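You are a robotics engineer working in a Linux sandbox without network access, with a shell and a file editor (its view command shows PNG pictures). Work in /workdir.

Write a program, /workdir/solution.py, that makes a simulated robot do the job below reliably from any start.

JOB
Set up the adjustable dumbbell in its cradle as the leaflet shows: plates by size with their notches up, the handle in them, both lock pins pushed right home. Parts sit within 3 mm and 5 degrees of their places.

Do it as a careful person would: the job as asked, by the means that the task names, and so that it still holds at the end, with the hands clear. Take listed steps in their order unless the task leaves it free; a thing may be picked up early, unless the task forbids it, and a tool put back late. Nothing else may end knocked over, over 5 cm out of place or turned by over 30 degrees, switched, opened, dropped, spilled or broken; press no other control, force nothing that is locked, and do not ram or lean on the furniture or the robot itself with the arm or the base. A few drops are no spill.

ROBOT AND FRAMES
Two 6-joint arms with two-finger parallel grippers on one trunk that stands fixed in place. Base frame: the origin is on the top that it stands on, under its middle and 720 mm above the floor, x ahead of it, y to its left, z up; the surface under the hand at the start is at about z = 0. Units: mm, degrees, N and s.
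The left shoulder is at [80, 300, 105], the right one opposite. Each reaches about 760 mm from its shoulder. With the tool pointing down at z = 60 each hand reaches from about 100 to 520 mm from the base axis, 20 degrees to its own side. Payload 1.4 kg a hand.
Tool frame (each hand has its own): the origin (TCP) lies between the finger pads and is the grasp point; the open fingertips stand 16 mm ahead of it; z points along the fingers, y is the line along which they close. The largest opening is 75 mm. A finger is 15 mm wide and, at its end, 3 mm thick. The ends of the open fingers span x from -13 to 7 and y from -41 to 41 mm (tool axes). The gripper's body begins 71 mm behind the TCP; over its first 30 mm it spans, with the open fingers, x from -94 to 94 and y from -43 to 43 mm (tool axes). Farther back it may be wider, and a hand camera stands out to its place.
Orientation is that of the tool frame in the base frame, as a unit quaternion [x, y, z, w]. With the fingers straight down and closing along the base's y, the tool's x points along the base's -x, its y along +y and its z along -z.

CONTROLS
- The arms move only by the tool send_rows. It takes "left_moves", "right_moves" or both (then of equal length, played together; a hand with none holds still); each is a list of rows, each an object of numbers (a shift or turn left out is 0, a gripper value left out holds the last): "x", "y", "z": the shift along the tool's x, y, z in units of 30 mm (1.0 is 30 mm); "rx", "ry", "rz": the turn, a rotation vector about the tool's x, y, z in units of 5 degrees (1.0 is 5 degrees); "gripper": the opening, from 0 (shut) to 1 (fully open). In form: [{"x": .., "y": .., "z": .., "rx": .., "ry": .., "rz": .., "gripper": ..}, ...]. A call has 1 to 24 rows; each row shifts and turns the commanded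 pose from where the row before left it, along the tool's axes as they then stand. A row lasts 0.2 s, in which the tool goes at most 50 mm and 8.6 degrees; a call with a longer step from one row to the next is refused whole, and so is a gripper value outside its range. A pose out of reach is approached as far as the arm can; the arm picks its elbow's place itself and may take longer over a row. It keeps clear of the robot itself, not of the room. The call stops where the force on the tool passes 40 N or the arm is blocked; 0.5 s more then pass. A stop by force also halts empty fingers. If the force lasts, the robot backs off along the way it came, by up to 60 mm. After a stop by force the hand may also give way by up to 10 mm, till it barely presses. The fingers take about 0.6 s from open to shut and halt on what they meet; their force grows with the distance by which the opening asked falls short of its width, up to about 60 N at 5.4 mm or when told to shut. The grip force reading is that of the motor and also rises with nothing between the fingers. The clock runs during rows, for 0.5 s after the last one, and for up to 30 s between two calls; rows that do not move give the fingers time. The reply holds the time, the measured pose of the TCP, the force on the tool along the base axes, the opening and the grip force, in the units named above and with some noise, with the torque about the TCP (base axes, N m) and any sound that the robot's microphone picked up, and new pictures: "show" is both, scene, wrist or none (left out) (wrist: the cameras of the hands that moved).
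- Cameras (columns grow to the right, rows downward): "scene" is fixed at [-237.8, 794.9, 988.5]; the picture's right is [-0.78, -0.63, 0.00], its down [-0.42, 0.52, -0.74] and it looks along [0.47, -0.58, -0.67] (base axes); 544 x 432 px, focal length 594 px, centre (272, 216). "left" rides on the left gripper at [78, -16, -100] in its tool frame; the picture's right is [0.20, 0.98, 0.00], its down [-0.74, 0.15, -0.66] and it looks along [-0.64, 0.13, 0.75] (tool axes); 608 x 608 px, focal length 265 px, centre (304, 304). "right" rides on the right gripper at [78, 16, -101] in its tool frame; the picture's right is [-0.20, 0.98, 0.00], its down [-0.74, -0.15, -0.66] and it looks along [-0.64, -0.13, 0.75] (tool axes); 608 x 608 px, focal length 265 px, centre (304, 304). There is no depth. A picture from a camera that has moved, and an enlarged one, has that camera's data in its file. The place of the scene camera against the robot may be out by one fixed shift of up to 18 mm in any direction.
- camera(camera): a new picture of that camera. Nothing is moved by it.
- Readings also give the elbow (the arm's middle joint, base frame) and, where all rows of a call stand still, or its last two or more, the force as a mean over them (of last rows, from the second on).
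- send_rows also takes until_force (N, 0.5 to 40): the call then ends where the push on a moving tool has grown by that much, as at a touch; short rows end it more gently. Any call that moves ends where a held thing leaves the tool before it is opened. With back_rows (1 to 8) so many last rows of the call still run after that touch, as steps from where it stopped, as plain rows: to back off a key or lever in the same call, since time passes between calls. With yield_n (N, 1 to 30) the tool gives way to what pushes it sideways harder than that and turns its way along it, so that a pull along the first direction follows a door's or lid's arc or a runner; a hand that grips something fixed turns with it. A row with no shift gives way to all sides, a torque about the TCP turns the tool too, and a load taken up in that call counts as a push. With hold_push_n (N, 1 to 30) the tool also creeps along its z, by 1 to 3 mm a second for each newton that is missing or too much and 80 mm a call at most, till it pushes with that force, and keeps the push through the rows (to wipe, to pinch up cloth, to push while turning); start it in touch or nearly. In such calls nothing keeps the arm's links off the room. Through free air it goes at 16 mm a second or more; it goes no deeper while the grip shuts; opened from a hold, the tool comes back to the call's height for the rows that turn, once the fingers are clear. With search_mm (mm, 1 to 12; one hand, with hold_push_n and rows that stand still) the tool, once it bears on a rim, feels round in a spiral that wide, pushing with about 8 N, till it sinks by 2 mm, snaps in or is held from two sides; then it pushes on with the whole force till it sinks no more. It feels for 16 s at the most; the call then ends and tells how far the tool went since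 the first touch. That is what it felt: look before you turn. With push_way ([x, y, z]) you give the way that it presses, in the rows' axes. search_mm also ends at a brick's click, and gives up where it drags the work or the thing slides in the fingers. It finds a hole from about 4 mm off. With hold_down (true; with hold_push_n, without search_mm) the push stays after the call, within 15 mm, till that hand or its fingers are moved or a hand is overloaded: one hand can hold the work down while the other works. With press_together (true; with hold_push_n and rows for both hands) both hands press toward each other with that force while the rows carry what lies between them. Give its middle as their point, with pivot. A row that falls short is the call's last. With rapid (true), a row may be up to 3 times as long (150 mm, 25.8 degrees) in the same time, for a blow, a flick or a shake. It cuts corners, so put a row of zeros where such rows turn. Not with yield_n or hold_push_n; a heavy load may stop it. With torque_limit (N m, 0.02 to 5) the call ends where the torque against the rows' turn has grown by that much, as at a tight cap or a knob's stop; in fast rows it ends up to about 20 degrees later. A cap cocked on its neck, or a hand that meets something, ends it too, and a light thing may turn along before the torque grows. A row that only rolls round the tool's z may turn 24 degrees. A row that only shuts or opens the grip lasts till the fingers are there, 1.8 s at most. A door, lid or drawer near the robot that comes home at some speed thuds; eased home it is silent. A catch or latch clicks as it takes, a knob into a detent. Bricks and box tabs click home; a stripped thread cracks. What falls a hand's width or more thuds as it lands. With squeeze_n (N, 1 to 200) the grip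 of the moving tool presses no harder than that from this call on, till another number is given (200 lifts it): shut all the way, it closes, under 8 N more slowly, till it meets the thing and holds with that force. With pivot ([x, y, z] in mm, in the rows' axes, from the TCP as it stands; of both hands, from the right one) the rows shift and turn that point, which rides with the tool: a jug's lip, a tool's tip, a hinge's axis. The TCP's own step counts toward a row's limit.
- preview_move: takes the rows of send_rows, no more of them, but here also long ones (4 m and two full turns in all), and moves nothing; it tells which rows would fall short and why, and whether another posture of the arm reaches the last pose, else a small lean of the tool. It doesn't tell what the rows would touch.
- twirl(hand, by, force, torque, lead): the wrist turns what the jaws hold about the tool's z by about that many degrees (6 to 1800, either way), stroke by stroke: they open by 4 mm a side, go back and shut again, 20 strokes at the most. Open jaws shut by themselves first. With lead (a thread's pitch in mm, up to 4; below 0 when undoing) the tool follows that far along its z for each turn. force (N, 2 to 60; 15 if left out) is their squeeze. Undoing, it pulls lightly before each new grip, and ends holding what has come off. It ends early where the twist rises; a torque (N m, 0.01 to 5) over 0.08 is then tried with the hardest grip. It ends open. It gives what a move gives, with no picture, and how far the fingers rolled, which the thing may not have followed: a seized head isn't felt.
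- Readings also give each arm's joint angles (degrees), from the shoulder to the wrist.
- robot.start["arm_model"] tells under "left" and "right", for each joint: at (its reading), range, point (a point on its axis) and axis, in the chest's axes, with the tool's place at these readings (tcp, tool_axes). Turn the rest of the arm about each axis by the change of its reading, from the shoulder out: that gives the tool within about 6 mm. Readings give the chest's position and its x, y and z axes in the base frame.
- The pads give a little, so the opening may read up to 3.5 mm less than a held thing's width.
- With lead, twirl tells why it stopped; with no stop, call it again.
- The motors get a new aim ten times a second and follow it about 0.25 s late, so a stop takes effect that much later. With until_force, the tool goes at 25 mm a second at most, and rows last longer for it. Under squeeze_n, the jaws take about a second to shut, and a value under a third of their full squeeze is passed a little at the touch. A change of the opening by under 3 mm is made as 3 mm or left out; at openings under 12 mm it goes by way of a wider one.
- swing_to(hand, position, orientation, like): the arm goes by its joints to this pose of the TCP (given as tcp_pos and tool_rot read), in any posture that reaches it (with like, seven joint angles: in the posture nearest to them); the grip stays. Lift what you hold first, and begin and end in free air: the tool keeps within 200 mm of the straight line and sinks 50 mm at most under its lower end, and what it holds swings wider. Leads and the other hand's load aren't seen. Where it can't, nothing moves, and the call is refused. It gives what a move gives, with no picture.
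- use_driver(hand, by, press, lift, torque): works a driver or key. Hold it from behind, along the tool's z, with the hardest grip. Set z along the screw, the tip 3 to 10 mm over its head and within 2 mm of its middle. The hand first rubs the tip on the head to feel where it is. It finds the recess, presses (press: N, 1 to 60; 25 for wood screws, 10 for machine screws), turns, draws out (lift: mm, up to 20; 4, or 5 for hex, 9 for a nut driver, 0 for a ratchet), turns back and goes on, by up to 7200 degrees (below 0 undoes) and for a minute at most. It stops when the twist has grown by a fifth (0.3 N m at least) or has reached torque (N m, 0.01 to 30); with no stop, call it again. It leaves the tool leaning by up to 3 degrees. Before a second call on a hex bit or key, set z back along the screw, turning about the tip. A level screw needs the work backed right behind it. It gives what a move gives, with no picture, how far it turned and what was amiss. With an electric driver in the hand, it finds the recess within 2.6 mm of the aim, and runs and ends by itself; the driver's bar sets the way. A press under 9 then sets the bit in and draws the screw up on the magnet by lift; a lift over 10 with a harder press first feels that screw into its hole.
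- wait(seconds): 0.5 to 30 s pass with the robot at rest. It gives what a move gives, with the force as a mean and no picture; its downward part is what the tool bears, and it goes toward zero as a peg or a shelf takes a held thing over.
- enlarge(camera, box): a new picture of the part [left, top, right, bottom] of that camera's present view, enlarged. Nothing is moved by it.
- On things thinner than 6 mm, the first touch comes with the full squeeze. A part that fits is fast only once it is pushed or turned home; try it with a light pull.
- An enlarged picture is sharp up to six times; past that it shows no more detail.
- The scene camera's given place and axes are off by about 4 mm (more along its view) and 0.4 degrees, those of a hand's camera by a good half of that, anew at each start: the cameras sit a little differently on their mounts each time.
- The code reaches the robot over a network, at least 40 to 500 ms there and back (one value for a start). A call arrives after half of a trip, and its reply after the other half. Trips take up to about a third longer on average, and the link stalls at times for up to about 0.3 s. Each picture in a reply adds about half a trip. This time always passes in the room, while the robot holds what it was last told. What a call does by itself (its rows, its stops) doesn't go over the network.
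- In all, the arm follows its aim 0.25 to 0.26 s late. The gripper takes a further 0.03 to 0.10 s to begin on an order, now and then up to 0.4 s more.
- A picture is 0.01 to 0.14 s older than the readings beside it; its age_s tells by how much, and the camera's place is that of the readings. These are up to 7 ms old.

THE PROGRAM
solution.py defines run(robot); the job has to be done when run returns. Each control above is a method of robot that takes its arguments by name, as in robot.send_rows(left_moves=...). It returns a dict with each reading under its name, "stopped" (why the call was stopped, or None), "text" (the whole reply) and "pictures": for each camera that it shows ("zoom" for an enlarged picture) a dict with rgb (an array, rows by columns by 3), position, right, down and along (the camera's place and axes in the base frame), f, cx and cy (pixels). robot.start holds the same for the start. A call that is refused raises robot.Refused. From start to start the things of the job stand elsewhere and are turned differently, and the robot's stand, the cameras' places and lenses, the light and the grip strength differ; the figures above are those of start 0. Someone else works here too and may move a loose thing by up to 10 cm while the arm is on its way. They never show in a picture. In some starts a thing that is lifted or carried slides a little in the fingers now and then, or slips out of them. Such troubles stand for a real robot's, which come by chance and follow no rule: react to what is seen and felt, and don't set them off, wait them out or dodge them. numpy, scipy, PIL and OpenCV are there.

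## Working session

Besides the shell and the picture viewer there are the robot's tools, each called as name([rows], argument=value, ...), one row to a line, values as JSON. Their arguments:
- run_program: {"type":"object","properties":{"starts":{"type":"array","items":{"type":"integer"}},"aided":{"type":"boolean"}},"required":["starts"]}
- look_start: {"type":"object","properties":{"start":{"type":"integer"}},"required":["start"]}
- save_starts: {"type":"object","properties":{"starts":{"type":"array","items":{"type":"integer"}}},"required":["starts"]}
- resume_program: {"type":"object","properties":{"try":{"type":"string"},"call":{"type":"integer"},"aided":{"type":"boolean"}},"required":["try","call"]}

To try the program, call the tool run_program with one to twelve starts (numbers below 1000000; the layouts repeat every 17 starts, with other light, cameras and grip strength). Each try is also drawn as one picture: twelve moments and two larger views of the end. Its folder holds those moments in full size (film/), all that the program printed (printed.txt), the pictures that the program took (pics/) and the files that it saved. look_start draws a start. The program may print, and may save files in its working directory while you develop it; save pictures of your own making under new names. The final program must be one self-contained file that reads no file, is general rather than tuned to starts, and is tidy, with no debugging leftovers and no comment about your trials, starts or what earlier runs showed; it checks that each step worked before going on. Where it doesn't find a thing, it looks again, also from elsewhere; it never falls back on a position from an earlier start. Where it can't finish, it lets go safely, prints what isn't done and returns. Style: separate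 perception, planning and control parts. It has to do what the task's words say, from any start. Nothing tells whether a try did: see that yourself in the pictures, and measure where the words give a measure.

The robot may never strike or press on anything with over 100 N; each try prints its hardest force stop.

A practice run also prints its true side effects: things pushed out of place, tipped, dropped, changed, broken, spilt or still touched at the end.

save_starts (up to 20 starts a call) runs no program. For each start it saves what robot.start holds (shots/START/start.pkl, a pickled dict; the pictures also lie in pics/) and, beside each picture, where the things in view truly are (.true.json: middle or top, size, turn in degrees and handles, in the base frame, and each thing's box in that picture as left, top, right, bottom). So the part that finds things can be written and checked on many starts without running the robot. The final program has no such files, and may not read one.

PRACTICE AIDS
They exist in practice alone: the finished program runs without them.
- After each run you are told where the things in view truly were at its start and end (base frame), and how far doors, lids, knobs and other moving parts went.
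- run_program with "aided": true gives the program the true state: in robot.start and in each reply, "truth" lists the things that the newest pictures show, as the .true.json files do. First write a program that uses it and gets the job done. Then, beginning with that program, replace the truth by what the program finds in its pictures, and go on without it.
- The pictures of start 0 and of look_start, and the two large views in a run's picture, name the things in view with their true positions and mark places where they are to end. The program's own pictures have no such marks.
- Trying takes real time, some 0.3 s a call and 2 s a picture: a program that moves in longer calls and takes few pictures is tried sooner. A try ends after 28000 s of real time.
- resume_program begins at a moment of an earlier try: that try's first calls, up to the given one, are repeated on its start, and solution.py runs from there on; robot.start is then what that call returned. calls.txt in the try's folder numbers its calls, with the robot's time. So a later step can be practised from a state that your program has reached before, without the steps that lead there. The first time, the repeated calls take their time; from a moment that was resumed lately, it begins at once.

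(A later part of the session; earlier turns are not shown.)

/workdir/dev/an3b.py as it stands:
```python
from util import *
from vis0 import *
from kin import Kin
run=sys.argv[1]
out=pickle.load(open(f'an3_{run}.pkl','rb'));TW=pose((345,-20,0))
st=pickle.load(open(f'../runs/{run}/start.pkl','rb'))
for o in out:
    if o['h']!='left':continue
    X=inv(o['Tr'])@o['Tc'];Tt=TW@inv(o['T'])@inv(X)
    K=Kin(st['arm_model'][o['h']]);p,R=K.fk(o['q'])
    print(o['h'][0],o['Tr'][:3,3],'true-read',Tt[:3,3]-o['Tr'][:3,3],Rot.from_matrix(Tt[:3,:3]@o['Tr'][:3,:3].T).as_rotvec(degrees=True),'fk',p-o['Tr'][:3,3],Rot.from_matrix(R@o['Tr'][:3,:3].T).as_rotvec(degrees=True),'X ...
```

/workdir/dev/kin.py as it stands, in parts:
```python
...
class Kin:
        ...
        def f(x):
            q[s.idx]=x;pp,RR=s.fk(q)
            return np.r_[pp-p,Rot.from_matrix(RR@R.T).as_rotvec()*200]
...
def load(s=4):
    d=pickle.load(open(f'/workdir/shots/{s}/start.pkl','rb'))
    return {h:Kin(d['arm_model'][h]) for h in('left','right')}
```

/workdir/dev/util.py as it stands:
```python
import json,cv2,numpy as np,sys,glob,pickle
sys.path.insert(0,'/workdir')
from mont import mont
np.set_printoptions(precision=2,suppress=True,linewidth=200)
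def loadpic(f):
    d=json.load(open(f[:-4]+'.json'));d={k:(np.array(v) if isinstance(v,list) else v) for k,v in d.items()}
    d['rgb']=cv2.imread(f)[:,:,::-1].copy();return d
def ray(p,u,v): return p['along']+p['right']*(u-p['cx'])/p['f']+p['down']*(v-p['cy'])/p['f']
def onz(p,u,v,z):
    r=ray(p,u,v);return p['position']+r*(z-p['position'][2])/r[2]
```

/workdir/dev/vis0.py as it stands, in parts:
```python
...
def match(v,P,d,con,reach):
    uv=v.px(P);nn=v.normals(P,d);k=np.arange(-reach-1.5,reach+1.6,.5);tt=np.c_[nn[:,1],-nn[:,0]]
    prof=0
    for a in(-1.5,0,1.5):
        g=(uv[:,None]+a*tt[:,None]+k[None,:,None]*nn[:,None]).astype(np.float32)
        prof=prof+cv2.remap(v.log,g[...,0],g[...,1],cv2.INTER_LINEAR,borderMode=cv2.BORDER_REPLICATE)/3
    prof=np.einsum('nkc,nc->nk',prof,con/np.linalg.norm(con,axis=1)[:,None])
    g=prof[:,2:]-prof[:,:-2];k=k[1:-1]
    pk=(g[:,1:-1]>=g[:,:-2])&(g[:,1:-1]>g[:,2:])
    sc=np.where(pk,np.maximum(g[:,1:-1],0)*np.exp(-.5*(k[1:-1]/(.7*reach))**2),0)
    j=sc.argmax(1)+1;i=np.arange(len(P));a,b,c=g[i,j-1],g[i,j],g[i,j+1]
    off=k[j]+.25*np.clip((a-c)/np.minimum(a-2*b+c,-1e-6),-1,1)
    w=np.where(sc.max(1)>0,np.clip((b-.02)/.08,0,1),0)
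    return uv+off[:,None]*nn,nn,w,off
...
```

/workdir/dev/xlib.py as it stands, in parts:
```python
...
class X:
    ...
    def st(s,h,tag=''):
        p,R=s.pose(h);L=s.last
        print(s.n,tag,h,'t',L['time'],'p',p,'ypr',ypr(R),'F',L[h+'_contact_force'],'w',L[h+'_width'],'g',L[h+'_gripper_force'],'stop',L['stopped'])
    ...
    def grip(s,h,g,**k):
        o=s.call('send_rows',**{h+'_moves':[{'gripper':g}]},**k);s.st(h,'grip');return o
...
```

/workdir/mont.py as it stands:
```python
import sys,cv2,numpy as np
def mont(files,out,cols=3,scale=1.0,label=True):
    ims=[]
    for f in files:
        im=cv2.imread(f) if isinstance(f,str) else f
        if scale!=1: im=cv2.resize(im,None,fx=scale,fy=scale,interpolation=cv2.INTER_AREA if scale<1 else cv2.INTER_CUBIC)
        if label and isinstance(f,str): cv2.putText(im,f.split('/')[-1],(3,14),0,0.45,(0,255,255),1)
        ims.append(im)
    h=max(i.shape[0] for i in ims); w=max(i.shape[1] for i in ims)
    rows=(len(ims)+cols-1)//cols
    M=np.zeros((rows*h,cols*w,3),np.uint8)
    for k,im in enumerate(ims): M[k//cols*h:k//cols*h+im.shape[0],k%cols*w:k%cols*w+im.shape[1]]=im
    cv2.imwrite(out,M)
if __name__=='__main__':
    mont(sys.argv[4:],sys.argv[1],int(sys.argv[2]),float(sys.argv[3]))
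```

View /workdir/pics/m.png

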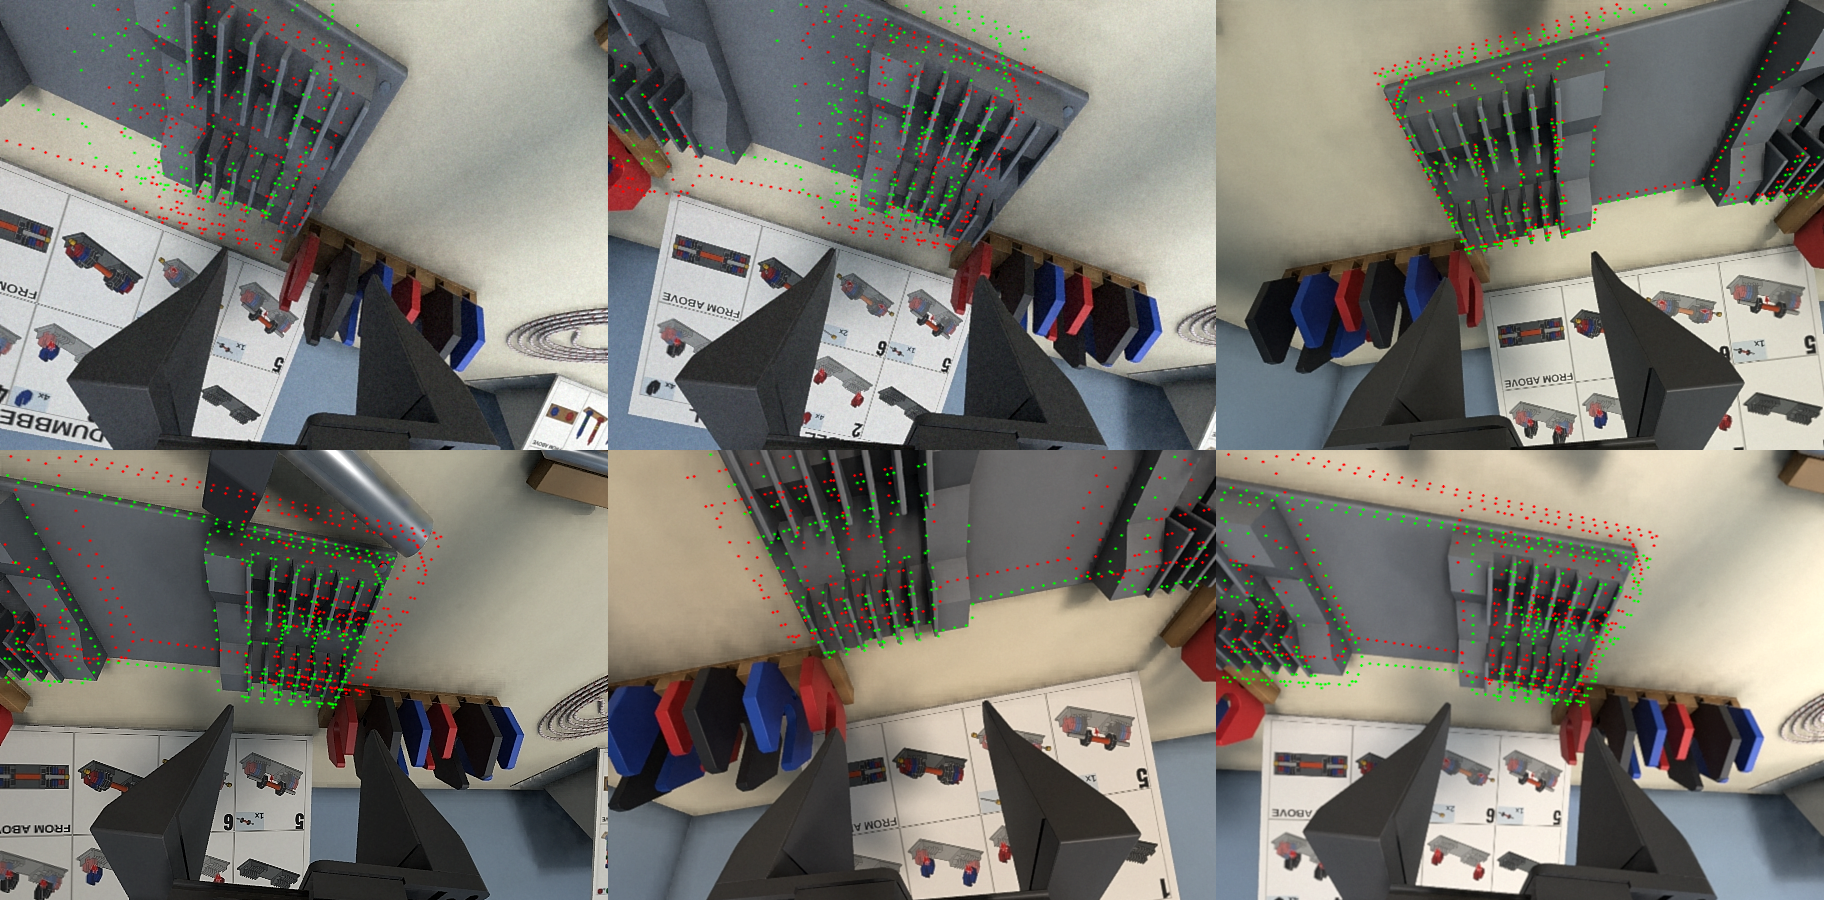

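```bash
cd /workdir/dev; mkdir -p src; cat > src/a_base.py <<'E'
"""Sets up the adjustable dumbbell in its cradle: plates by size, the handle, both lock pins.

The file has four parts: the shapes of the things, perception (fitting those shapes to the
hand cameras' pictures), control (arms with soft, rubbing joints) and planning (the job's steps).
Lengths are in mm, angles in degrees, and a pose is a 4x4 matrix.
"""
from collections import namedtuple

import cv2
import numpy as np
from scipy.spatial.transform import Rotation

RAD = np.pi / 180


def pose(p=(0, 0, 0), R=None):
    T = np.eye(4)
    T[:3, 3] = p
    if R is not None:
        T[:3, :3] = R
    return T


def turn(x=0.0, y=0.0, z=0.0):
    """The pose that only turns, by a rotation vector."""
    return pose(R=Rotation.from_rotvec([x, y, z], degrees=True).as_matrix())


def shift(x=0.0, y=0.0, z=0.0):
    return pose((x, y, z))


def inv(T):
    return pose(-T[:3, :3].T @ T[:3, 3], T[:3, :3].T)


def apply(T, points):
    return np.asarray(points, float) @ T[:3, :3].T + T[:3, 3]


def from_twist(x):
    """The pose for six numbers: a shift and a rotation vector."""
    return shift(*x[:3]) @ turn(*x[3:])


def to_twist(T):
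    return np.r_[T[:3, 3], Rotation.from_matrix(T[:3, :3]).as_rotvec(degrees=True)]


def adjoint(T):
    """Carries a small twist from the frame T to the frame that T is given in."""
    R = T[:3, :3]
    return np.block([[R, np.cross(T[:3, 3], R.T).T * RAD], [np.zeros((3, 3)), R]])


def spread(*sigmas):
    """A twist's covariance from six standard deviations, or from one for shifts and one for turns."""
    return np.diag(np.repeat(sigmas, 6 // len(sigmas)).astype(float) ** 2)


def carried(T, cov):
    return adjoint(T) @ cov @ adjoint(T).T


def heading(T):
    """The turn about the vertical that brings the base's y axis to the y axis of T."""
    return np.degrees(np.arctan2(-T[0, 1], T[1, 1]))


E
cat > src/b_shapes.py <<'E'
# ---------------------------------------------------------------------------------------------
# Shapes. Each thing is a set of prisms along its own y axis, with z up.
# ---------------------------------------------------------------------------------------------

COLOURS = dict(table=(165, 165, 150), grey=(90, 95, 105), red=(140, 35, 40), blue=(30, 50, 125),
               black=(42, 42, 42), steel=(105, 115, 120), orange=(170, 65, 20),
               yellow=(170, 145, 15), wood=(105, 75, 45))
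PLATE_RADIUS = dict(red=40.0, blue=46.0, black=52.0)      # in the leaflet's order
PLATE_THICKNESS = 10.0
NOTCH_HALF = 12.0
AXIS_HEIGHT = 62.0
DIVIDER_TOP = 46.0
FIRST_DIVIDER, SLOT_PITCH = 78.0, 14.0
SLOTS = dict(red=(5, 4), blue=(3, 2), black=(1, 0))       # counted from the middle outward
COLLAR_RADIUS = 40.0
HOLE_DROP = 26.0
PIN_LENGTH, KNOB_LENGTH, KNOB_RADIUS = 96.0, 22.0, 12.0


class Shape:
    """Convex prisms, each given as (corners in x and z, y from, y to, colour)."""

    def __init__(self, prisms):
        normals, offsets, first, starts, ends, tones = [], [], [], [], [], []
        for corners, y0, y1, colour in prisms:
            q = np.array(corners, float)
            y0, y1 = sorted((y0, y1))
            side = np.roll(q, -1, 0) - q
            n = np.c_[side[:, 1], -side[:, 0]] / np.linalg.norm(side, axis=1)[:, None]
            n *= np.sign(n[0] @ (q[0] - q.mean(0)))
            first.append(len(normals))
            normals += [(a, 0, b) for a, b in n] + [(0, -1, 0), (0, 1, 0)]
            offsets += list((n * q).sum(1)) + [-y0, y1]
            low = np.c_[q[:, 0], np.full(len(q), y0), q[:, 1]]
            high = low + [0, y1 - y0, 0]
            starts += [low, high, low]
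            ends += [np.roll(low, -1, 0), np.roll(high, -1, 0), high]
            tones.append(np.log(COLOURS[colour]))
        self.normals, self.offsets = np.array(normals, float), np.array(offsets, float)
        self.first, self.tones = np.array(first), np.array(tones)
        self.starts, self.ends = np.vstack(starts), np.vstack(ends)
        self.prism_of = np.repeat(np.arange(len(first)), np.diff(np.r_[first, len(normals)]))

    def edge_points(self, spacing):
        """Points along all edges, and the edges' directions there."""
        span = self.ends - self.starts
        length = np.linalg.norm(span, axis=1)
        count = np.maximum(1, (length / spacing).astype(int))
        edge = np.repeat(np.arange(len(count)), count)
        part = (np.arange(len(edge)) - np.repeat(np.cumsum(count) - count, count) + 0.5) / count[edge]
        return self.starts[edge] + span[edge] * part[:, None], (span / length[:, None])[edge]

    def trace(self, T, rays):
        """Depth, normal and tone where rays from the origin first meet the shape at pose T."""
        normals = self.normals @ T[:3, :3].T
        slope = (rays @ normals.T).astype(np.float32)
        slope[np.abs(slope) < 1e-9] = 1e-9
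        t = (self.offsets + normals @ T[:3, 3]).astype(np.float32) / slope
        entering = np.where(slope < 0, t, -np.inf)
        near = np.maximum.reduceat(entering, self.first, 1)
        far = np.minimum.reduceat(np.where(slope > 0, t, np.inf), self.first, 1)
        near = np.where((near < far) & (near > 0), near, np.inf)
        prism = near.argmin(1)
        face = np.where(self.prism_of == prism[:, None], entering, -np.inf).argmax(1)
        return near.min(1), normals[face], self.tones[prism]


def rectangle(x0, x1, z0, z1):
    return [(x0, z0), (x1, z0), (x1, z1), (x0, z1)]


def polygon(radius, sides):
    """A regular polygon that stands on a flat; the radius is that of its flats."""
    a = (np.arange(sides) + 0.5) * 2 * np.pi / sides
    return np.c_[np.sin(a), np.cos(a)] * radius / np.cos(np.pi / sides)


def cradle_shape():
    """The origin is on the bench, under the cradle's middle."""
    half, base = 56.3, 7.3
    prisms = [(rectangle(-60, 60, 0, base), -180, 180, 'grey')]
    seats = [(COLLAR_RADIUS, 52.7, 78), (52, 78, 106), (46, 106, 134), (40, 134, 163.5)]
    for end in (-1, 1):
        for radius, y0, y1 in seats:
            floor, flat = AXIS_HEIGHT - radius, 0.425 * radius
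            prisms.append((rectangle(-half, half, base, floor), end * y0, end * y1, 'grey'))
            for side in (-1, 1):
                cheek = [(flat, floor), (half, floor), (half, floor + 18.3), (flat + 18.3, floor + 18.3)]
                prisms.append((np.array(cheek) * [side, 1], end * y0, end * y1, 'grey'))
        for k in range(7):
            y = end * (FIRST_DIVIDER + k * SLOT_PITCH)
            for side in (-1, 1):
                wall = rectangle(side * 17.4, side * half, base, DIVIDER_TOP)
                prisms.append((wall, y - 1.45, y + 1.45, 'grey'))
    return Shape(prisms)


def plate_shape(colour):
    """An octagon with its notch up; the origin is its middle."""
    r, n, h = PLATE_RADIUS[colour], NOTCH_HALF, PLATE_THICKNESS / 2
    a = r * np.tan(np.pi / 8)
    prong = np.array([(n, -r), (a, -r), (r, -a), (r, a), (a, r), (n + 2, r), (n, r - 3)])
    throat = np.array([(0, -r), (n, -r), (n, -3), (8.5, -8.5), (0, -n)])
    return Shape([(part * [side, 1], -h, h, colour) for side in (-1, 1)
                  for part in (prong, throat[[0, 1, 3, 4]], throat[[1, 2, 3]])])


def handle_shape():
    """The origin is the middle of the grip."""
    prisms = [(polygon(14, 20), -55, 55, 'orange')]
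    for end in (-1, 1):
        prisms += [(polygon(COLLAR_RADIUS, 8), end * 55, end * 75, 'black'),
                   (polygon(10, 20), end * 75, end * 162, 'steel')]
    return Shape(prisms)


def pin_shape():
    """The origin is where the shaft leaves the knob; the shaft points along -y."""
    return Shape([(polygon(KNOB_RADIUS - 0.2, 20), 0, KNOB_LENGTH, 'yellow'),
                  (polygon(4, 16), 5 - PIN_LENGTH, 0, 'steel'),
                  (polygon(2.3, 8), -PIN_LENGTH, 5 - PIN_LENGTH, 'steel')])


CRADLE, HANDLE, PIN = cradle_shape(), handle_shape(), pin_shape()
PLATES = {colour: plate_shape(colour) for colour in PLATE_RADIUS}


E
cat > src/c_vision.py <<'E'
# ---------------------------------------------------------------------------------------------
# Perception: fitting shapes to the edges in a picture.
# ---------------------------------------------------------------------------------------------

Edges = namedtuple('Edges', 'points directions contrast')    # in the shape's own frame
Fit = namedtuple('Fit', 'pose cov support count')             # pose in the camera's frame


class View:
    """One picture with its camera's data."""

    def __init__(self, picture):
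        self.rgb = np.ascontiguousarray(picture['rgb'])
        self.f = float(picture['f'])
        self.centre = np.array([picture['cx'], picture['cy']], float) - 0.5
        axes = np.c_[picture['right'], picture['down'], picture['along']]
        self.reported = pose(picture['position'], Rotation.from_matrix(axes).as_matrix())
        self.size = np.array(self.rgb.shape[1::-1])
        self.free = np.ones(self.rgb.shape[:2], np.uint8)
        self.tone = np.log(cv2.GaussianBlur(self.rgb.astype(np.float32), (0, 0), 0.7) + 12)

    def pixels(self, points):
        return points[..., :2] / np.maximum(points[..., 2:], 1e-3) * self.f + self.centre

    def rays(self, pixels):
        return np.c_[(pixels - self.centre) / self.f, np.ones(len(pixels))]

    def across(self, points, directions):
        """Unit vectors in the picture at right angles to the edges."""
        along = self.pixels(points + 0.1 * directions) - self.pixels(points)
        along /= np.linalg.norm(along, axis=-1, keepdims=True) + 1e-12
        return along[..., ::-1] * [-1, 1]

    def sees(self, points):
        px = self.pixels(points)
        inside = (points[:, 2] > 20) & (px > 4).all(1) & (px < self.size - 5).all(1)
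        inside[inside] = self.free[px[inside, 1].astype(int), px[inside, 0].astype(int)] > 0
        return inside

    def hide(self, points, margin):
        """Rules out the part of the picture that the hull of these points covers."""
        hull = cv2.convexHull(np.int32(np.clip(self.pixels(points), -5000, 5000)))
        cv2.fillConvexPoly(self.free, hull, 0)
        cv2.polylines(self.free, [hull], True, 0, 2 * margin)


def read_at(image, pixels):
    px = pixels.astype(np.float32)
    return cv2.remap(image, px[..., 0], px[..., 1], cv2.INTER_LINEAR, borderMode=cv2.BORDER_REPLICATE)


def trace_bodies(bodies, rays):
    depth, normal = np.full(len(rays), np.inf), np.zeros((len(rays), 3))
    tone = np.tile(np.log(COLOURS['table']), (len(rays), 1))
    for shape, T in bodies:
        d, n, t = shape.trace(T, rays)
        nearer = d < depth
        depth[nearer], normal[nearer], tone[nearer] = d[nearer], n[nearer], t[nearer]
    return depth, normal, tone


def visible_edges(view, shape, T, others, spacing):
    """The edge points that should show, each with the step in tone expected across it."""
    points, directions = shape.edge_points(spacing)
    bodies = [(shape, T), *others]
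    keep = np.flatnonzero(view.sees(apply(T, points)))
    P = apply(T, points[keep])
    front = trace_bodies(bodies, P / P[:, 2:])[0] > P[:, 2] - 0.3
    keep, P = keep[front], P[front]
    across = view.across(P, directions[keep] @ T[:3, :3].T)
    up = -view.reported[:3, :3].T @ [0, 0, -1]
    tones, clear = [], np.ones(len(P), bool)
    for side in (-1, 1):
        rays = view.rays(view.pixels(P) + side * across * 0.25 * view.f / P[:, 2:])
        depth, normal, tone = trace_bodies(bodies, rays)
        behind = np.minimum(depth - P[:, 2], 15)
        light = np.where(np.isfinite(depth), 0.35 * (normal @ up) - 0.015 * np.maximum(behind - 2, 0), 0.35)
        tones.append(tone + light[:, None])
        clear &= behind > -3
    contrast = tones[1] - tones[0]
    clear &= np.linalg.norm(contrast, axis=1) > 0.25
    return Edges(points[keep[clear]], directions[keep[clear]], contrast[clear])


def nearest_edges(view, edges, T, reach):
    """For each edge point: the offset to the picture's edge, its weight and its rate with T's twist."""
    P = apply(T, edges.points)
    across = view.across(P, edges.directions @ T[:3, :3].T)
    steps = np.arange(-reach - 1.5, reach + 1.6, 0.5)
    line = view.pixels(P)[:, None] + steps[:, None] * across[:, None]
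    along = (across[:, ::-1] * [1, -1])[:, None]
    profile = sum(read_at(view.tone, line + k * along) for k in (-1.5, 0, 1.5)) / 3
    way = edges.contrast / np.linalg.norm(edges.contrast, axis=1)[:, None]
    profile = np.einsum('nkc,nc->nk', profile, way)
    slope, steps = profile[:, 2:] - profile[:, :-2], steps[1:-1]
    inner = slope[:, 1:-1]
    peaks = (inner >= slope[:, :-2]) & (inner > slope[:, 2:]) & (inner > 0)
    merit = np.where(peaks, inner * np.exp(-(steps[1:-1] / reach) ** 2), 0)
    row, best = np.arange(len(P)), merit.argmax(1) + 1
    a, b, c = slope[row, best - 1], slope[row, best], slope[row, best + 1]
    offset = steps[best] + 0.25 * np.clip((a - c) / np.minimum(a - 2 * b + c, -1e-6), -1, 1)
    weight = np.where(merit.max(1) > 0, np.clip((b - 0.02) / 0.08, 0, 1), 0)
    pull = np.c_[across, -(across * P[:, :2]).sum(1) / P[:, 2]] * view.f / P[:, 2:] @ T[:3, :3]
    return offset, weight, np.c_[pull, np.cross(edges.points, pull) * RAD]


EDGE_NOISE = 2.0     # px; far above a single point's scatter, as neighbours err together


def refine(view, shape, T, prior, cov, others, reaches, spacing=3.0):
    """Pulls the pose T onto the picture's edges, held by the prior pose and its covariance."""
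    hold = np.linalg.inv(cov)
    for k, reach in enumerate(reaches):
        if k % 2 == 0:
            edges = visible_edges(view, shape, T, others, spacing)
        if len(edges.points) < 12:
            return Fit(T, cov, 0.0, 0)
        offset, weight, rate = nearest_edges(view, edges, T, reach)
        away, step = to_twist(inv(prior) @ T), np.zeros(6)
        for _ in range(6):
            w = weight / (1 + ((offset - rate @ step) / (0.4 * reach)) ** 2) ** 2 / EDGE_NOISE ** 2
            information = rate.T @ (rate * w[:, None]) + hold
            step = np.linalg.solve(information, rate.T @ (w * offset) - hold @ away)
        T = T @ from_twist(step)
    support = np.mean(weight * np.exp(-((offset - rate @ step) / 1.2) ** 2))
    return Fit(T, np.linalg.inv(information), float(support), len(offset))


def search(view, edges, T, cov, rng, keep):
    """Poses drawn round T, bred on ever sharper pictures; returns the best few that differ."""
    root = np.linalg.cholesky(cov)
    P = apply(T, edges.points)
    across = view.across(P, edges.directions @ T[:3, :3].T)
    strength = np.linalg.norm(edges.contrast, axis=1)
    rate = nearest_edges(view, edges, T, 1)[2] @ root
    reach = np.sqrt((rate ** 2).sum(1).mean())
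    stiffness = rate.T @ rate / len(rate)
    draws = rng.standard_normal((6000, 6)) * 1.2
    for blur in [b for b in (16, 11, 8, 5.5, 4, 2.8) if b < reach / 2] + [2, 1.4]:
        odds = strength ** (3 if blur > 3 else 1)
        use = rng.choice(len(P), 140, p=odds / odds.sum())
        twists = draws @ root.T
        turned = Rotation.from_rotvec(twists[:, 3:], degrees=True).as_matrix()
        moved = edges.points[use] @ turned.transpose(0, 2, 1) + twists[:, None, :3]
        px = view.pixels(apply(T, moved))
        image = cv2.GaussianBlur(view.tone, (0, 0), 0.6 * blur)
        step = read_at(image, px + 0.8 * blur * across[use]) - read_at(image, px - 0.8 * blur * across[use])
        along = np.einsum('pnc,nc->pn', step, edges.contrast[use] / strength[use, None])
        astray = np.sqrt(np.maximum((step ** 2).sum(2) - along ** 2, 0))
        inside = ((px > 0) & (px < view.size)).all(2)
        agreement = np.tanh(2 * (along - 0.7 * astray) / strength[use]) * inside
        merit = agreement.mean(1) - 0.004 * (draws ** 2).sum(1)
        best = draws[np.argsort(-merit)[:60]]
        jitter = np.linalg.cholesky(np.linalg.inv(stiffness / (0.7 * blur) ** 2 + 4 * np.eye(6)))
        draws = np.vstack([best, best[rng.integers(60, size=2400)] + rng.standard_normal((2400, 6)) @ jitter.T])
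    chosen = []
    for draw in best:
        if all((draw - other) @ stiffness @ (draw - other) > 9 for other in chosen):
            chosen.append(draw)
    return [T @ from_twist(root @ draw) for draw in chosen[:keep]]


def locate(view, shape, prior, cov, others=(), enough=0.6, tries=2):
    """Where a shape lies in the camera's frame, given a prior pose and the covariance of its twist."""
    best = refine(view, shape, prior, prior, cov, others, (5, 4, 3, 2, 2))
    rng = np.random.default_rng(0)
    for _ in range(tries):
        if best.support >= enough:
            break
        edges = visible_edges(view, shape, prior, others, 3.0)
        if len(edges.points) < 12:
            break
        for start in search(view, edges, prior, cov, rng, 3):
            fit = refine(view, shape, start, prior, cov, others, (5, 4, 3, 3, 2, 2))
            best = max(best, fit, key=lambda f: f.support)
    return best


E
cat > core.py <<'E'
import glob as _g
for _f in sorted(_g.glob('/workdir/dev/src/*.py')): exec(compile(open(_f).read(),_f,'exec'))
from util import *
def draw(v,shape,T,others=(),img=None,col=(0,255,0),s=1,sp=3):
    if img is None: img=cv2.resize(np.uint8(255*(v.rgb[:,:,::-1]/255.)**.75),None,fx=s,fy=s,interpolation=cv2.INTER_CUBIC)
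    for u in v.pixels(apply(T,visible_edges(v,shape,T,others,sp).points)): cv2.circle(img,tuple(int(x) for x in ((u+.5)*s-.5)*16),10,col,-1,cv2.LINE_AA,4)
    return img
E
cat > an3.py <<'E'
from core import *
import time
def finger_mask(v,hand):
    uv=np.array([(0,400),(55,370),(222,238),(240,245),(205,440),(300,415),(360,415),(365,265),(390,262),(530,450),(608,608),(0,608)],float)
    uv=(uv-303.5)/264.7
    if hand=='right':uv[:,0]*=-1
    cv2.fillPoly(v.free,[np.int32(uv*v.f+v.centre)],0)
TW=pose((345,-20,0))
if __name__=='__main__':
  for run in sys.argv[1:]:
    log=pickle.load(open(f'../runs/{run}/log.pkl','rb'));files=sorted(f for f in glob.glob(f'../runs/{run}/pics/*.png') if '/000_' not in f)
    out=[];k=0;t0=time.time()
    for n,name,kw,o in log:
        if name!='camera': last=o;continue
        h=kw['camera'];v=View(loadpic(files[k]));k+=1;finger_mask(v,h)
        T=inv(v.reported)@TW
        F=locate(v,CRADLE,T,carried(inv(T)@shift(0,60,60),spread(7,4)),enough=.65)
        Tr=pose(last[h+'_tcp_pos'],Rotation.from_quat(last[h+'_tool_rot']).as_matrix())
        out.append(dict(h=h,q=np.array(last[h+'_joint angles']),Tr=Tr,Tc=v.reported,T=F.pose,cov=F.cov,sup=F.support,n=n))
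    pickle.dump(out,open(f'an3_{run}.pkl','wb'))
    print(run,(time.time()-t0)/k,np.array([o['sup'] for o in out]))
E
export OMP_NUM_THREADS=1 OPENBLAS_NUM_THREADS=1
python3 an3.py 006_start7 006_start9 & python3 an3.py 006_start13; wait; python3 an3b.py 006_start7 | cut -c1-90
```

```text
006_start13 0.6455968461538616 [0.68 0.79 0.68 0.65 0.79 0.65 0.66 0.67 0.68 0.65 0.67 0.67 0.68 0.68 0.68 0.67 0.66 0.66 0.66 0.66 0.65 0.66 0.66 0.65 0.65 0.66 0.67 0.67 0.67 0.66 0.65 0.58 0.56 0.58 0.54 0.53 0.61 0.55 0.73
 0.86 0.81 0.82 0.75 0.73 0.83 0.72 0.74 0.84 0.73 0.74 0.74 0.74 0.74 0.74 0.74 0.74 0.73 0.72 0.72 0.73 0.72 0.73 0.73 0.74 0.73 0.73 0.73 0.73 0.72 0.71 0.76 0.79 0.82 0.74 0.75 0.74]
006_start7 0.6653314295567965 [0.76 0.8  0.75 0.74 0.84 0.7  0.73 0.73 0.74 0.71 0.73 0.74 0.71 0.72 0.73 0.74 0.73 0.73 0.74 0.73 0.73 0.74 0.74 0.74 0.73 0.74 0.74 0.73 0.73 0.74 0.74 0.7  0.67 0.66 0.64 0.64 0.71 0.69 0.71
 0.81 0.79 0.79 0.72 0.73 0.77 0.69 0.73 0.8  0.72 0.72 0.72 0.72 0.72 0.73 0.73 0.73 0.72 0.72 0.72 0.72 0.72 0.73 0.73 0.73 0.73 0.73 0.73 0.73 0.73 0.67 0.63 0.69 0.69 0.64 0.61 0.63]
006_start9 0.6116268383829218 [0.73 0.86 0.74 0.76 0.86 0.75 0.74 0.74 0.77 0.76 0.75 0.74 0.76 0.76 0.76 0.75 0.75 0.76 0.74 0.74 0.73 0.74 0.74 0.75 0.75 0.76 0.76 0.77 0.76 0.75 0.76 0.72 0.72 0.76 0.7  0.68 0.75 0.72 0.69
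 0.8  0.76 0.72 0.7  0.69 0.77 0.67 0.7  0.78 0.7  0.71 0.71 0.71 0.71 0.7  0.71 0.71 0.71 0.7  0.71 0.7  0.7  0.71 0.71 0.72 0.71 0.71 0.72 0.71 0.71 0.61 0.59 0.65 0.69 0.56 0.59 0.58]
l [340.4 154.3 115.9] true-read [-9.26 -9.78 12.44] [-5.62 -7.11  3.6 ] fk [-0.26  0.21 -0
l [371.9  92.  134.8] true-read [-12.25 -13.42  15.32] [-6.81 -5.88  3.58] fk [-0.42  0.25
l [339.6 127.9 120.8] true-read [-10.77 -13.07  12.52] [-5.89 -6.6   3.43] fk [-0.25  0.17
l [317.4  77.7 150.8] true-read [-16.   -18.47  11.02] [-7.35 -5.61  3.56] fk [-0.41 -0.07
l [377.2 127.5 139.7] true-read [-10.02 -13.11   9.97] [-5.67 -6.97  3.54] fk [ 0.08  0.02
l [350.1  52.1 144.1] true-read [-15.12 -18.78  11.56] [-7.51 -5.57  3.56] fk [-0.08  0.06
l [309.4 101.2 133.1] true-read [-17.31 -18.63  12.55] [-7.57 -5.72  3.28] fk [-0.11 -0.17
l [348.7  73.8 156.3] true-read [-15.16 -17.92  12.64] [-7.15 -5.84  3.2 ] fk [-0.44  0.03
l [323.6 132.3 143.9] true-read [-11.52 -14.95  11.28] [-6.18 -6.67  3.52] fk [-0.01  0.46
l [313.2  56.4 155.7] true-read [-18.15 -19.74  13.3 ] [-7.96 -5.11  3.35] fk [0.16 0.57 0
l [337.4 100.7 134.4] true-read [-13.65 -16.66  12.95] [-6.56 -6.18  3.39] fk [ 0.4   0.26
l [337.6 104.2 136.1] true-read [-13.05 -15.84  12.98] [-6.56 -6.18  3.44] fk [-0.2  -0.  
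l [338.2 109.2 135.1] true-read [-12.72 -15.45  12.73] [-6.47 -6.23  3.42] fk [-0.37  0.09
l [337.4 108.3 135. ] true-read [-11.72 -14.42  12.73] [-6.49 -6.24  3.63] fk [-0.06  0.18
l [336.4 105.7 135.9] true-read [-11.62 -14.31  12.54] [-6.56 -6.15  3.7 ] fk [-0.1   0.39
l [335.9 101.8 135.4] true-read [-12.12 -14.58  12.42] [-6.61 -6.12  3.65] fk [-0.16 -0.13
l [336.3  97.  135.9] true-read [-12.67 -14.91  12.6 ] [-6.65 -6.03  3.62] fk [-0.23 -0.58
l [339.1  94.7 136.5] true-read [-12.89 -15.53  12.84] [-6.68 -6.02  3.58] fk [ 0.14  0.  
l [341.2  94.8 135.7] true-read [-13.63 -16.22  12.75] [-6.63 -6.03  3.43] fk [ 0.21 -0.18
l [345.9  95.7 136.3] true-read [-13.21 -15.76  12.63] [-6.61 -6.13  3.4 ] fk [-0.24 -0.12
l [345.3  95.1 136.1] true-read [-12.54 -15.23  12.76] [-6.58 -6.08  3.52] fk [-0.02 -0.08
l [344.4  94.5 136.1] true-read [-12.19 -15.37  12.98] [-6.58 -6.04  3.63] fk [-0.18 -0.29
l [340.8  92.8 136.6] true-read [-12.56 -15.63  13.05] [-6.66 -5.98  3.61] fk [ 0.15 -0.14
l [336.4  93.3 135.4] true-read [-12.77 -15.54  12.91] [-6.68 -5.92  3.63] fk [0.36 0.05 0
l [334.5  94.6 135.9] true-read [-12.75 -15.74  12.58] [-6.66 -5.98  3.64] fk [-0.13 -0.11
l [332.8  95.6 138. ] true-read [-12.67 -15.32  12.43] [-6.59 -5.98  3.65] fk [-0.17  0.28
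l [333.6  95.  142.8] true-read [-12.75 -15.7   12.4 ] [-6.68 -6.01  3.6 ] fk [ 0.1   0.02
l [334.3  94.3 143.3] true-read [-12.8  -15.71  12.72] [-6.67 -5.93  3.61] fk [ 0.06  0.12
l [333.4  95.  139.3] true-read [-12.84 -15.6   12.68] [-6.65 -5.96  3.62] fk [ 0.16  0.06
l [333.   95.2 135.3] true-read [-12.89 -15.51  12.34] [-6.62 -5.95  3.63] fk [ 0.04  0.27
l [333.1  95.  131.2] true-read [-12.56 -15.52  12.58] [-6.6  -5.98  3.66] fk [-0.29 -0.18
l [337.2 156.9 151.4] true-read [-9.39 -8.69 13.85] [-5.25 -6.26  3.46] fk [ 0.16 -0.19 -0
l [339.  142.8 100.5] true-read [-8.37 -5.06 11.8 ] [-3.62 -5.82  3.13] fk [-0.2  -0.29  0
l [335.9 177.   97.1] true-read [-7.52 -4.65  8.98] [-3.72 -6.37  3.4 ] fk [-0.06  0.07 -0
l [352.8 167.1  95.8] true-read [-7.26 -2.84 11.29] [-3.3  -6.17  3.23] fk [-0.55  0.27 -0
l [353.6 192.   94.7] true-read [-5.98  0.59  8.26] [-2.31 -6.42  3.37] fk [-0.32 -0.18 -0
l [350.3 146.4 102.2] true-read [-7.44 -4.57  8.67] [-3.69 -5.98  3.46] fk [ 0.37  0.15 -0
l [353.1 148.8  90.2] true-read [-7.59 -5.    9.72] [-3.87 -6.15  3.67] fk [-0.1   0.09 -0
```

```bash
cd /workdir/dev; export OMP_NUM_THREADS=1 OPENBLAS_NUM_THREADS=1
cat > an3c.py <<'E'
from core import *
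from scipy.optimize import least_squares
J=[0,1,3,4,5,6]
class Chain:
    def __init__(s,m):
        s.at=np.array(m['at'])[J];s.pt=(np.array(m['point'])+[0,0,105])[J];s.ax=np.array(m['axis'])[J];s.ax/=np.linalg.norm(s.ax,axis=1)[:,None]
        s.T=pose(np.array(m['tcp'])+[0,0,105],Rotation.from_matrix(np.array(m['tool_axes']).T).as_matrix())
    def fk(s,q,full=False):
        T=np.eye(4);P=[];A=[]
        for i in range(6):
            P.append(apply(T,s.pt[i]));A.append(T[:3,:3]@s.ax[i]);R=turn(*(s.ax[i]*(q[i]-s.at[i])));R[:3,3]=s.pt[i]-R[:3,:3]@s.pt[i];T=T@R
        T=T@s.T
        return (T,np.array(P),np.array(A)) if full else T
    def ik(s,T,q):
        q=np.array(q,float)
        for _ in range(8):
            Tq,P,A=s.fk(q,True);Jm=np.c_[np.cross(A,Tq[:3,3]-P)*RAD,A].T
            q+=np.linalg.solve(Jm,np.r_[T[:3,3]-Tq[:3,3],to_twist(T@inv(Tq))[3:]])
        return q
if __name__=='__main__':
  for run in ['006_start7','006_start9','006_start13']:
    out=pickle.load(open(f'an3_{run}.pkl','rb'));st=pickle.load(open(f'../runs/{run}/start.pkl','rb'));log=pickle.load(open(f'../runs/{run}/log.pkl','rb'))
    for h in('left','right'):
        K=Chain(st['arm_model'][h]);O=[o for o in out if o['h']==h]
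        q=np.array(st[h+'_joint angles'])[J];C=pose(st[h+'_tcp_pos'],np.diag([-1.,1,-1]));E=[];D=[];qs={};play={};pl=np.zeros(6)
        for n,name,kw,o in log:
            if name=='send_rows' and h+'_moves' in kw:
                for r in kw[h+'_moves']: C=C@from_twist([r['x']*30,r['y']*30,r['z']*30,r['rx']*5,r['ry']*5,r['rz']*5])
                Tr=pose(o[h+'_tcp_pos'],Rotation.from_quat(o[h+'_tool_rot']).as_matrix());q1=np.array(o[h+'_joint angles'])[J];c=K.ik(C,q1)
                E.append(c-q1);D.append(q1-q);pl=np.clip(pl+(q1-q)/.15,-1,1);q=q1
            play[n]=pl
        E=np.array(E);D=np.array(D);res=[]
        for i in range(6):
            m=np.abs(D[:,i])>.25;A=np.c_[np.ones(m.sum()),np.sign(D[m,i])];x=np.linalg.lstsq(A,E[m,i],rcond=None)[0];res.append([*x,np.std(E[m,i]-A@x)])
        print(run,h,'bias,delta,rms',*np.array(res).T)
        X0=inv(O[0]['Tr'])@O[0]['Tc']
        for o in O:
            o['qq']=K.ik(o['Tr'],o['q'][J]);T,P,A=K.fk(o['qq'],True);o['g']=np.cross(P[5]*.5+T[:3,3]*.5-P,[0,0,-1]).__mul__(A).sum(1)/300;o['g2']=(np.cross(P[2]-P,[0,0,-1])*A).sum(1)/300
            o['L']=np.linalg.cholesky(np.linalg.inv(o['cov']+carried(inv(o['T'])@inv(X0),spread(.3,.1)))).T
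        for use in [(0,0),(1,0),(1,1)]:
            def f(x,raw=False):
                r=[];W=pose((345,-20,0))@from_twist([x[6],x[7],0,0,0,x[8]]);X=X0@from_twist(x[9:15])
                for o in O:
                    Tt=K.fk(o['qq']+x[:6]+use[0]*(x[15:21]*o['g']+x[27]*o['g2']*[0,1,0,0,0,0])+use[1]*x[21:27]*play[o['n']])
                    e=to_twist(inv(o['T'])@inv(Tt@X)@W);r.append(to_twist(inv(Tt)@W@inv(o['T'])@inv(X)) if raw else o['L']@e)
                if raw: return np.array(r)
                return np.r_[np.concatenate(r),x[:6]/4,x[6:9]/[2,2,.3],x[9:12]/2,x[12:15]/.25,x[15:21]/2,x[21:27]/.3,x[27]/2]
            s=least_squares(f,np.zeros(28));x=s.x
            print('  ',use,'rms',f(x,True).std(0),'b',x[:6],'W',x[6:9],'X',x[9:15],*(['sag',x[15:21],x[27].round(2),'play',x[21:27]] if use[1] else []))
E
python3 an3c.py
```

```text
006_start7 left bias,delta,rms [ 0.4  -0.41  0.48 -0.5   0.77  0.15] [0.29 0.62 0.57 0.41 0.41 0.37] [0.14 0.27 0.29 0.37 0.27 0.2 ]
   (0, 0) rms [0.56 0.53 0.38 0.08 0.07 0.15] b [ 1.58 -0.58  0.77 -8.41 -0.43  3.71] W [ 25.94 -14.6   -1.62] X [ 0.59  4.67 -3.84 -0.1   0.23  0.15]
   (1, 0) rms [0.56 0.61 0.33 0.1  0.06 0.15] b [ 1.55 -2.61  3.36 -8.62 -0.43  3.76] W [ 22.87 -12.03  -1.52] X [ 0.74  4.75 -4.43 -0.17  0.26  0.17]
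   (1, 1) rms [0.38 0.47 0.25 0.08 0.06 0.11] b [ 1.65 -2.27  2.77 -8.52 -0.42  3.84] W [ 24.21 -13.63  -1.51] X [ 0.72  4.78 -4.26 -0.17  0.29  0.2 ] sag [ 0.    1.27 -1.56 -0.13  1.53  0.19] -0.4 play [-0.09  0.01 -0.01 -0.    0.02  0.02]
006_start7 right bias,delta,rms [ 0.69 -1.61  2.38 -2.57  1.07  0.2 ] [0.28 0.76 0.56 0.46 0.5  0.53] [0.29 0.28 0.53 0.34 0.44 0.28]
   (0, 0) rms [0.48 0.66 0.41 0.08 0.09 0.13] b [ 0.05 -0.05 -0.01 -0.39 -0.64 -0.81] W [5.43 3.76 0.18] X [ 1.11  0.48 -5.05  0.05 -0.04 -0.1 ]
   (1, 0) rms [0.47 0.66 0.41 0.08 0.09 0.13] b [-0.    0.05  0.52 -0.4  -0.68 -0.85] W [4.73 3.15 0.17] X [ 1.11  0.34 -5.06  0.01 -0.05 -0.11]
   (1, 1) rms [0.33 0.28 0.37 0.07 0.09 0.07] b [ 0.07  0.53 -0.23 -0.1  -0.67 -0.88] W [7.21 4.78 0.26] X [ 1.05 -0.33 -4.09 -0.01 -0.04 -0.09] sag [-0.   -0.15 -0.55  0.47  0.07  0.01] 0.07 play [-0.13 -0.01  0.01 -0.02 -0.09 -0.03]
006_start9 left bias,delta,rms [ 0.47 -0.46  0.84 -0.88  0.79  0.16] [0.28 0.59 0.42 0.32 0.49 0.43] [0.11 0.2  0.29 0.27 0.29 0.17]
   (0, 0) rms [0.49 0.7  0.53 0.1  0.09 0.14] b [-0.67  0.35  0.58  3.39  0.85  0.24] W [-7.02  2.    0.65] X [ 1.03  0.34 -8.42  0.22  0.18  0.12]
   (1, 0) rms [0.5  0.69 0.47 0.1  0.1  0.14] b [-0.73  1.33 -1.68  3.96  0.86  0.15] W [-6.34  1.7   0.6 ] X [ 0.77 -1.48 -7.01  0.08  0.13  0.09]
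   (1, 1) rms [0.3  0.28 0.29 0.1  0.1  0.08] b [-0.57  1.21 -1.71  4.07  0.9   0.29] W [-4.51 -0.33  0.6 ] X [ 0.95 -1.62 -7.01  0.14  0.13  0.08] sag [-0.   -0.05  0.94  0.19  1.68 -0.26] -0.27 play [-0.15 -0.04  0.01 -0.02 -0.03 -0.05]
006_start9 right bias,delta,rms [ 0.29  0.02  0.05 -0.11  0.54 -0.07] [0.32 0.67 0.56 0.39 0.47 0.43] [0.1  0.16 0.28 0.23 0.15 0.17]
   (0, 0) rms [0.52 0.84 0.62 0.09 0.13 0.14] b [-2.   -0.41  1.06  4.59 -1.61  0.04] W [-12.89  -1.73  -1.21] X [-0.28  1.85 -1.12  0.58  0.04  0.05]
   (1, 0) rms [0.54 0.84 0.55 0.09 0.12 0.14] b [-1.96  0.31  1.53  4.64 -1.64  0.06] W [-12.16  -1.16  -1.2 ] X [-0.21  1.29 -0.47  0.52  0.03  0.04]
   (1, 1) rms [0.34 0.31 0.42 0.08 0.12 0.08] b [-1.83  1.04  0.61  4.92 -1.63  0.01] W [-8.59  0.96 -1.04] X [-0.4   0.94  0.46  0.47  0.06  0.07] sag [-0.   -0.3  -1.17  1.81  0.56  0.25] -0.33 play [-0.19 -0.06  0.01 -0.03 -0.06 -0.08]
006_start13 left bias,delta,rms [ 0.52 -0.53  0.99 -0.94  0.81  0.23] [0.33 0.73 0.5  0.46 0.44 0.49] [0.19 0.19 0.35 0.34 0.32 0.16]
   (0, 0) rms [0.53 0.61 0.49 0.09 0.09 0.12] b [-0.29  0.29  0.11  0.72 -0.34 -1.81] W [ 1.91 -1.23 -0.1 ] X [-1.79  0.12 -6.39  0.17  0.09  0.18]
   (1, 0) rms [0.54 0.6  0.5  0.09 0.09 0.12] b [-0.33  0.43 -0.1   0.92 -0.36 -1.84] W [ 1.7  -0.9  -0.11] X [-1.83 -0.6  -5.87  0.07  0.09  0.18]
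   (1, 1) rms [0.33 0.21 0.39 0.07 0.09 0.07] b [-0.2   0.22 -0.09  1.   -0.32 -1.73] W [ 3.21 -2.6  -0.11] X [-1.65 -0.63 -5.85  0.11  0.08  0.17] sag [ 0.    0.53 -0.52  0.11  1.28 -0.24] -0.53 play [-0.14 -0.04  0.01 -0.01 -0.03 -0.05]
006_start13 right bias,delta,rms [ 0.59 -1.1   1.64 -1.57  0.86  0.22] [0.33 0.61 0.52 0.48 0.53 0.56] [0.37 0.26 0.44 0.3  0.33 0.29]
   (0, 0) rms [0.44 0.76 0.56 0.11 0.14 0.12] b [-0.59 -0.37  0.53  3.45  0.16  1.4 ] W [-8.2  -0.77 -0.81] X [ 1.01  3.08 -1.   -0.06 -0.11 -0.13]
   (1, 0) rms [0.45 0.75 0.45 0.11 0.13 0.13] b [-0.55  0.7   1.03  3.35  0.14  1.44] W [-7.68 -0.27 -0.81] X [ 1.16  2.93 -0.7  -0.08 -0.13 -0.15]
   (1, 1) rms [0.29 0.27 0.37 0.12 0.11 0.07] b [-0.49  1.35  0.16  3.61  0.15  1.33] W [-4.23  1.6  -0.64] X [ 0.96  2.63  0.28 -0.1  -0.1  -0.11] sag [ 0.   -0.75 -0.99  1.88 -0.05 -0.17] 0.21 play [-0.15 -0.04  0.   -0.03 -0.02 -0.05]
```

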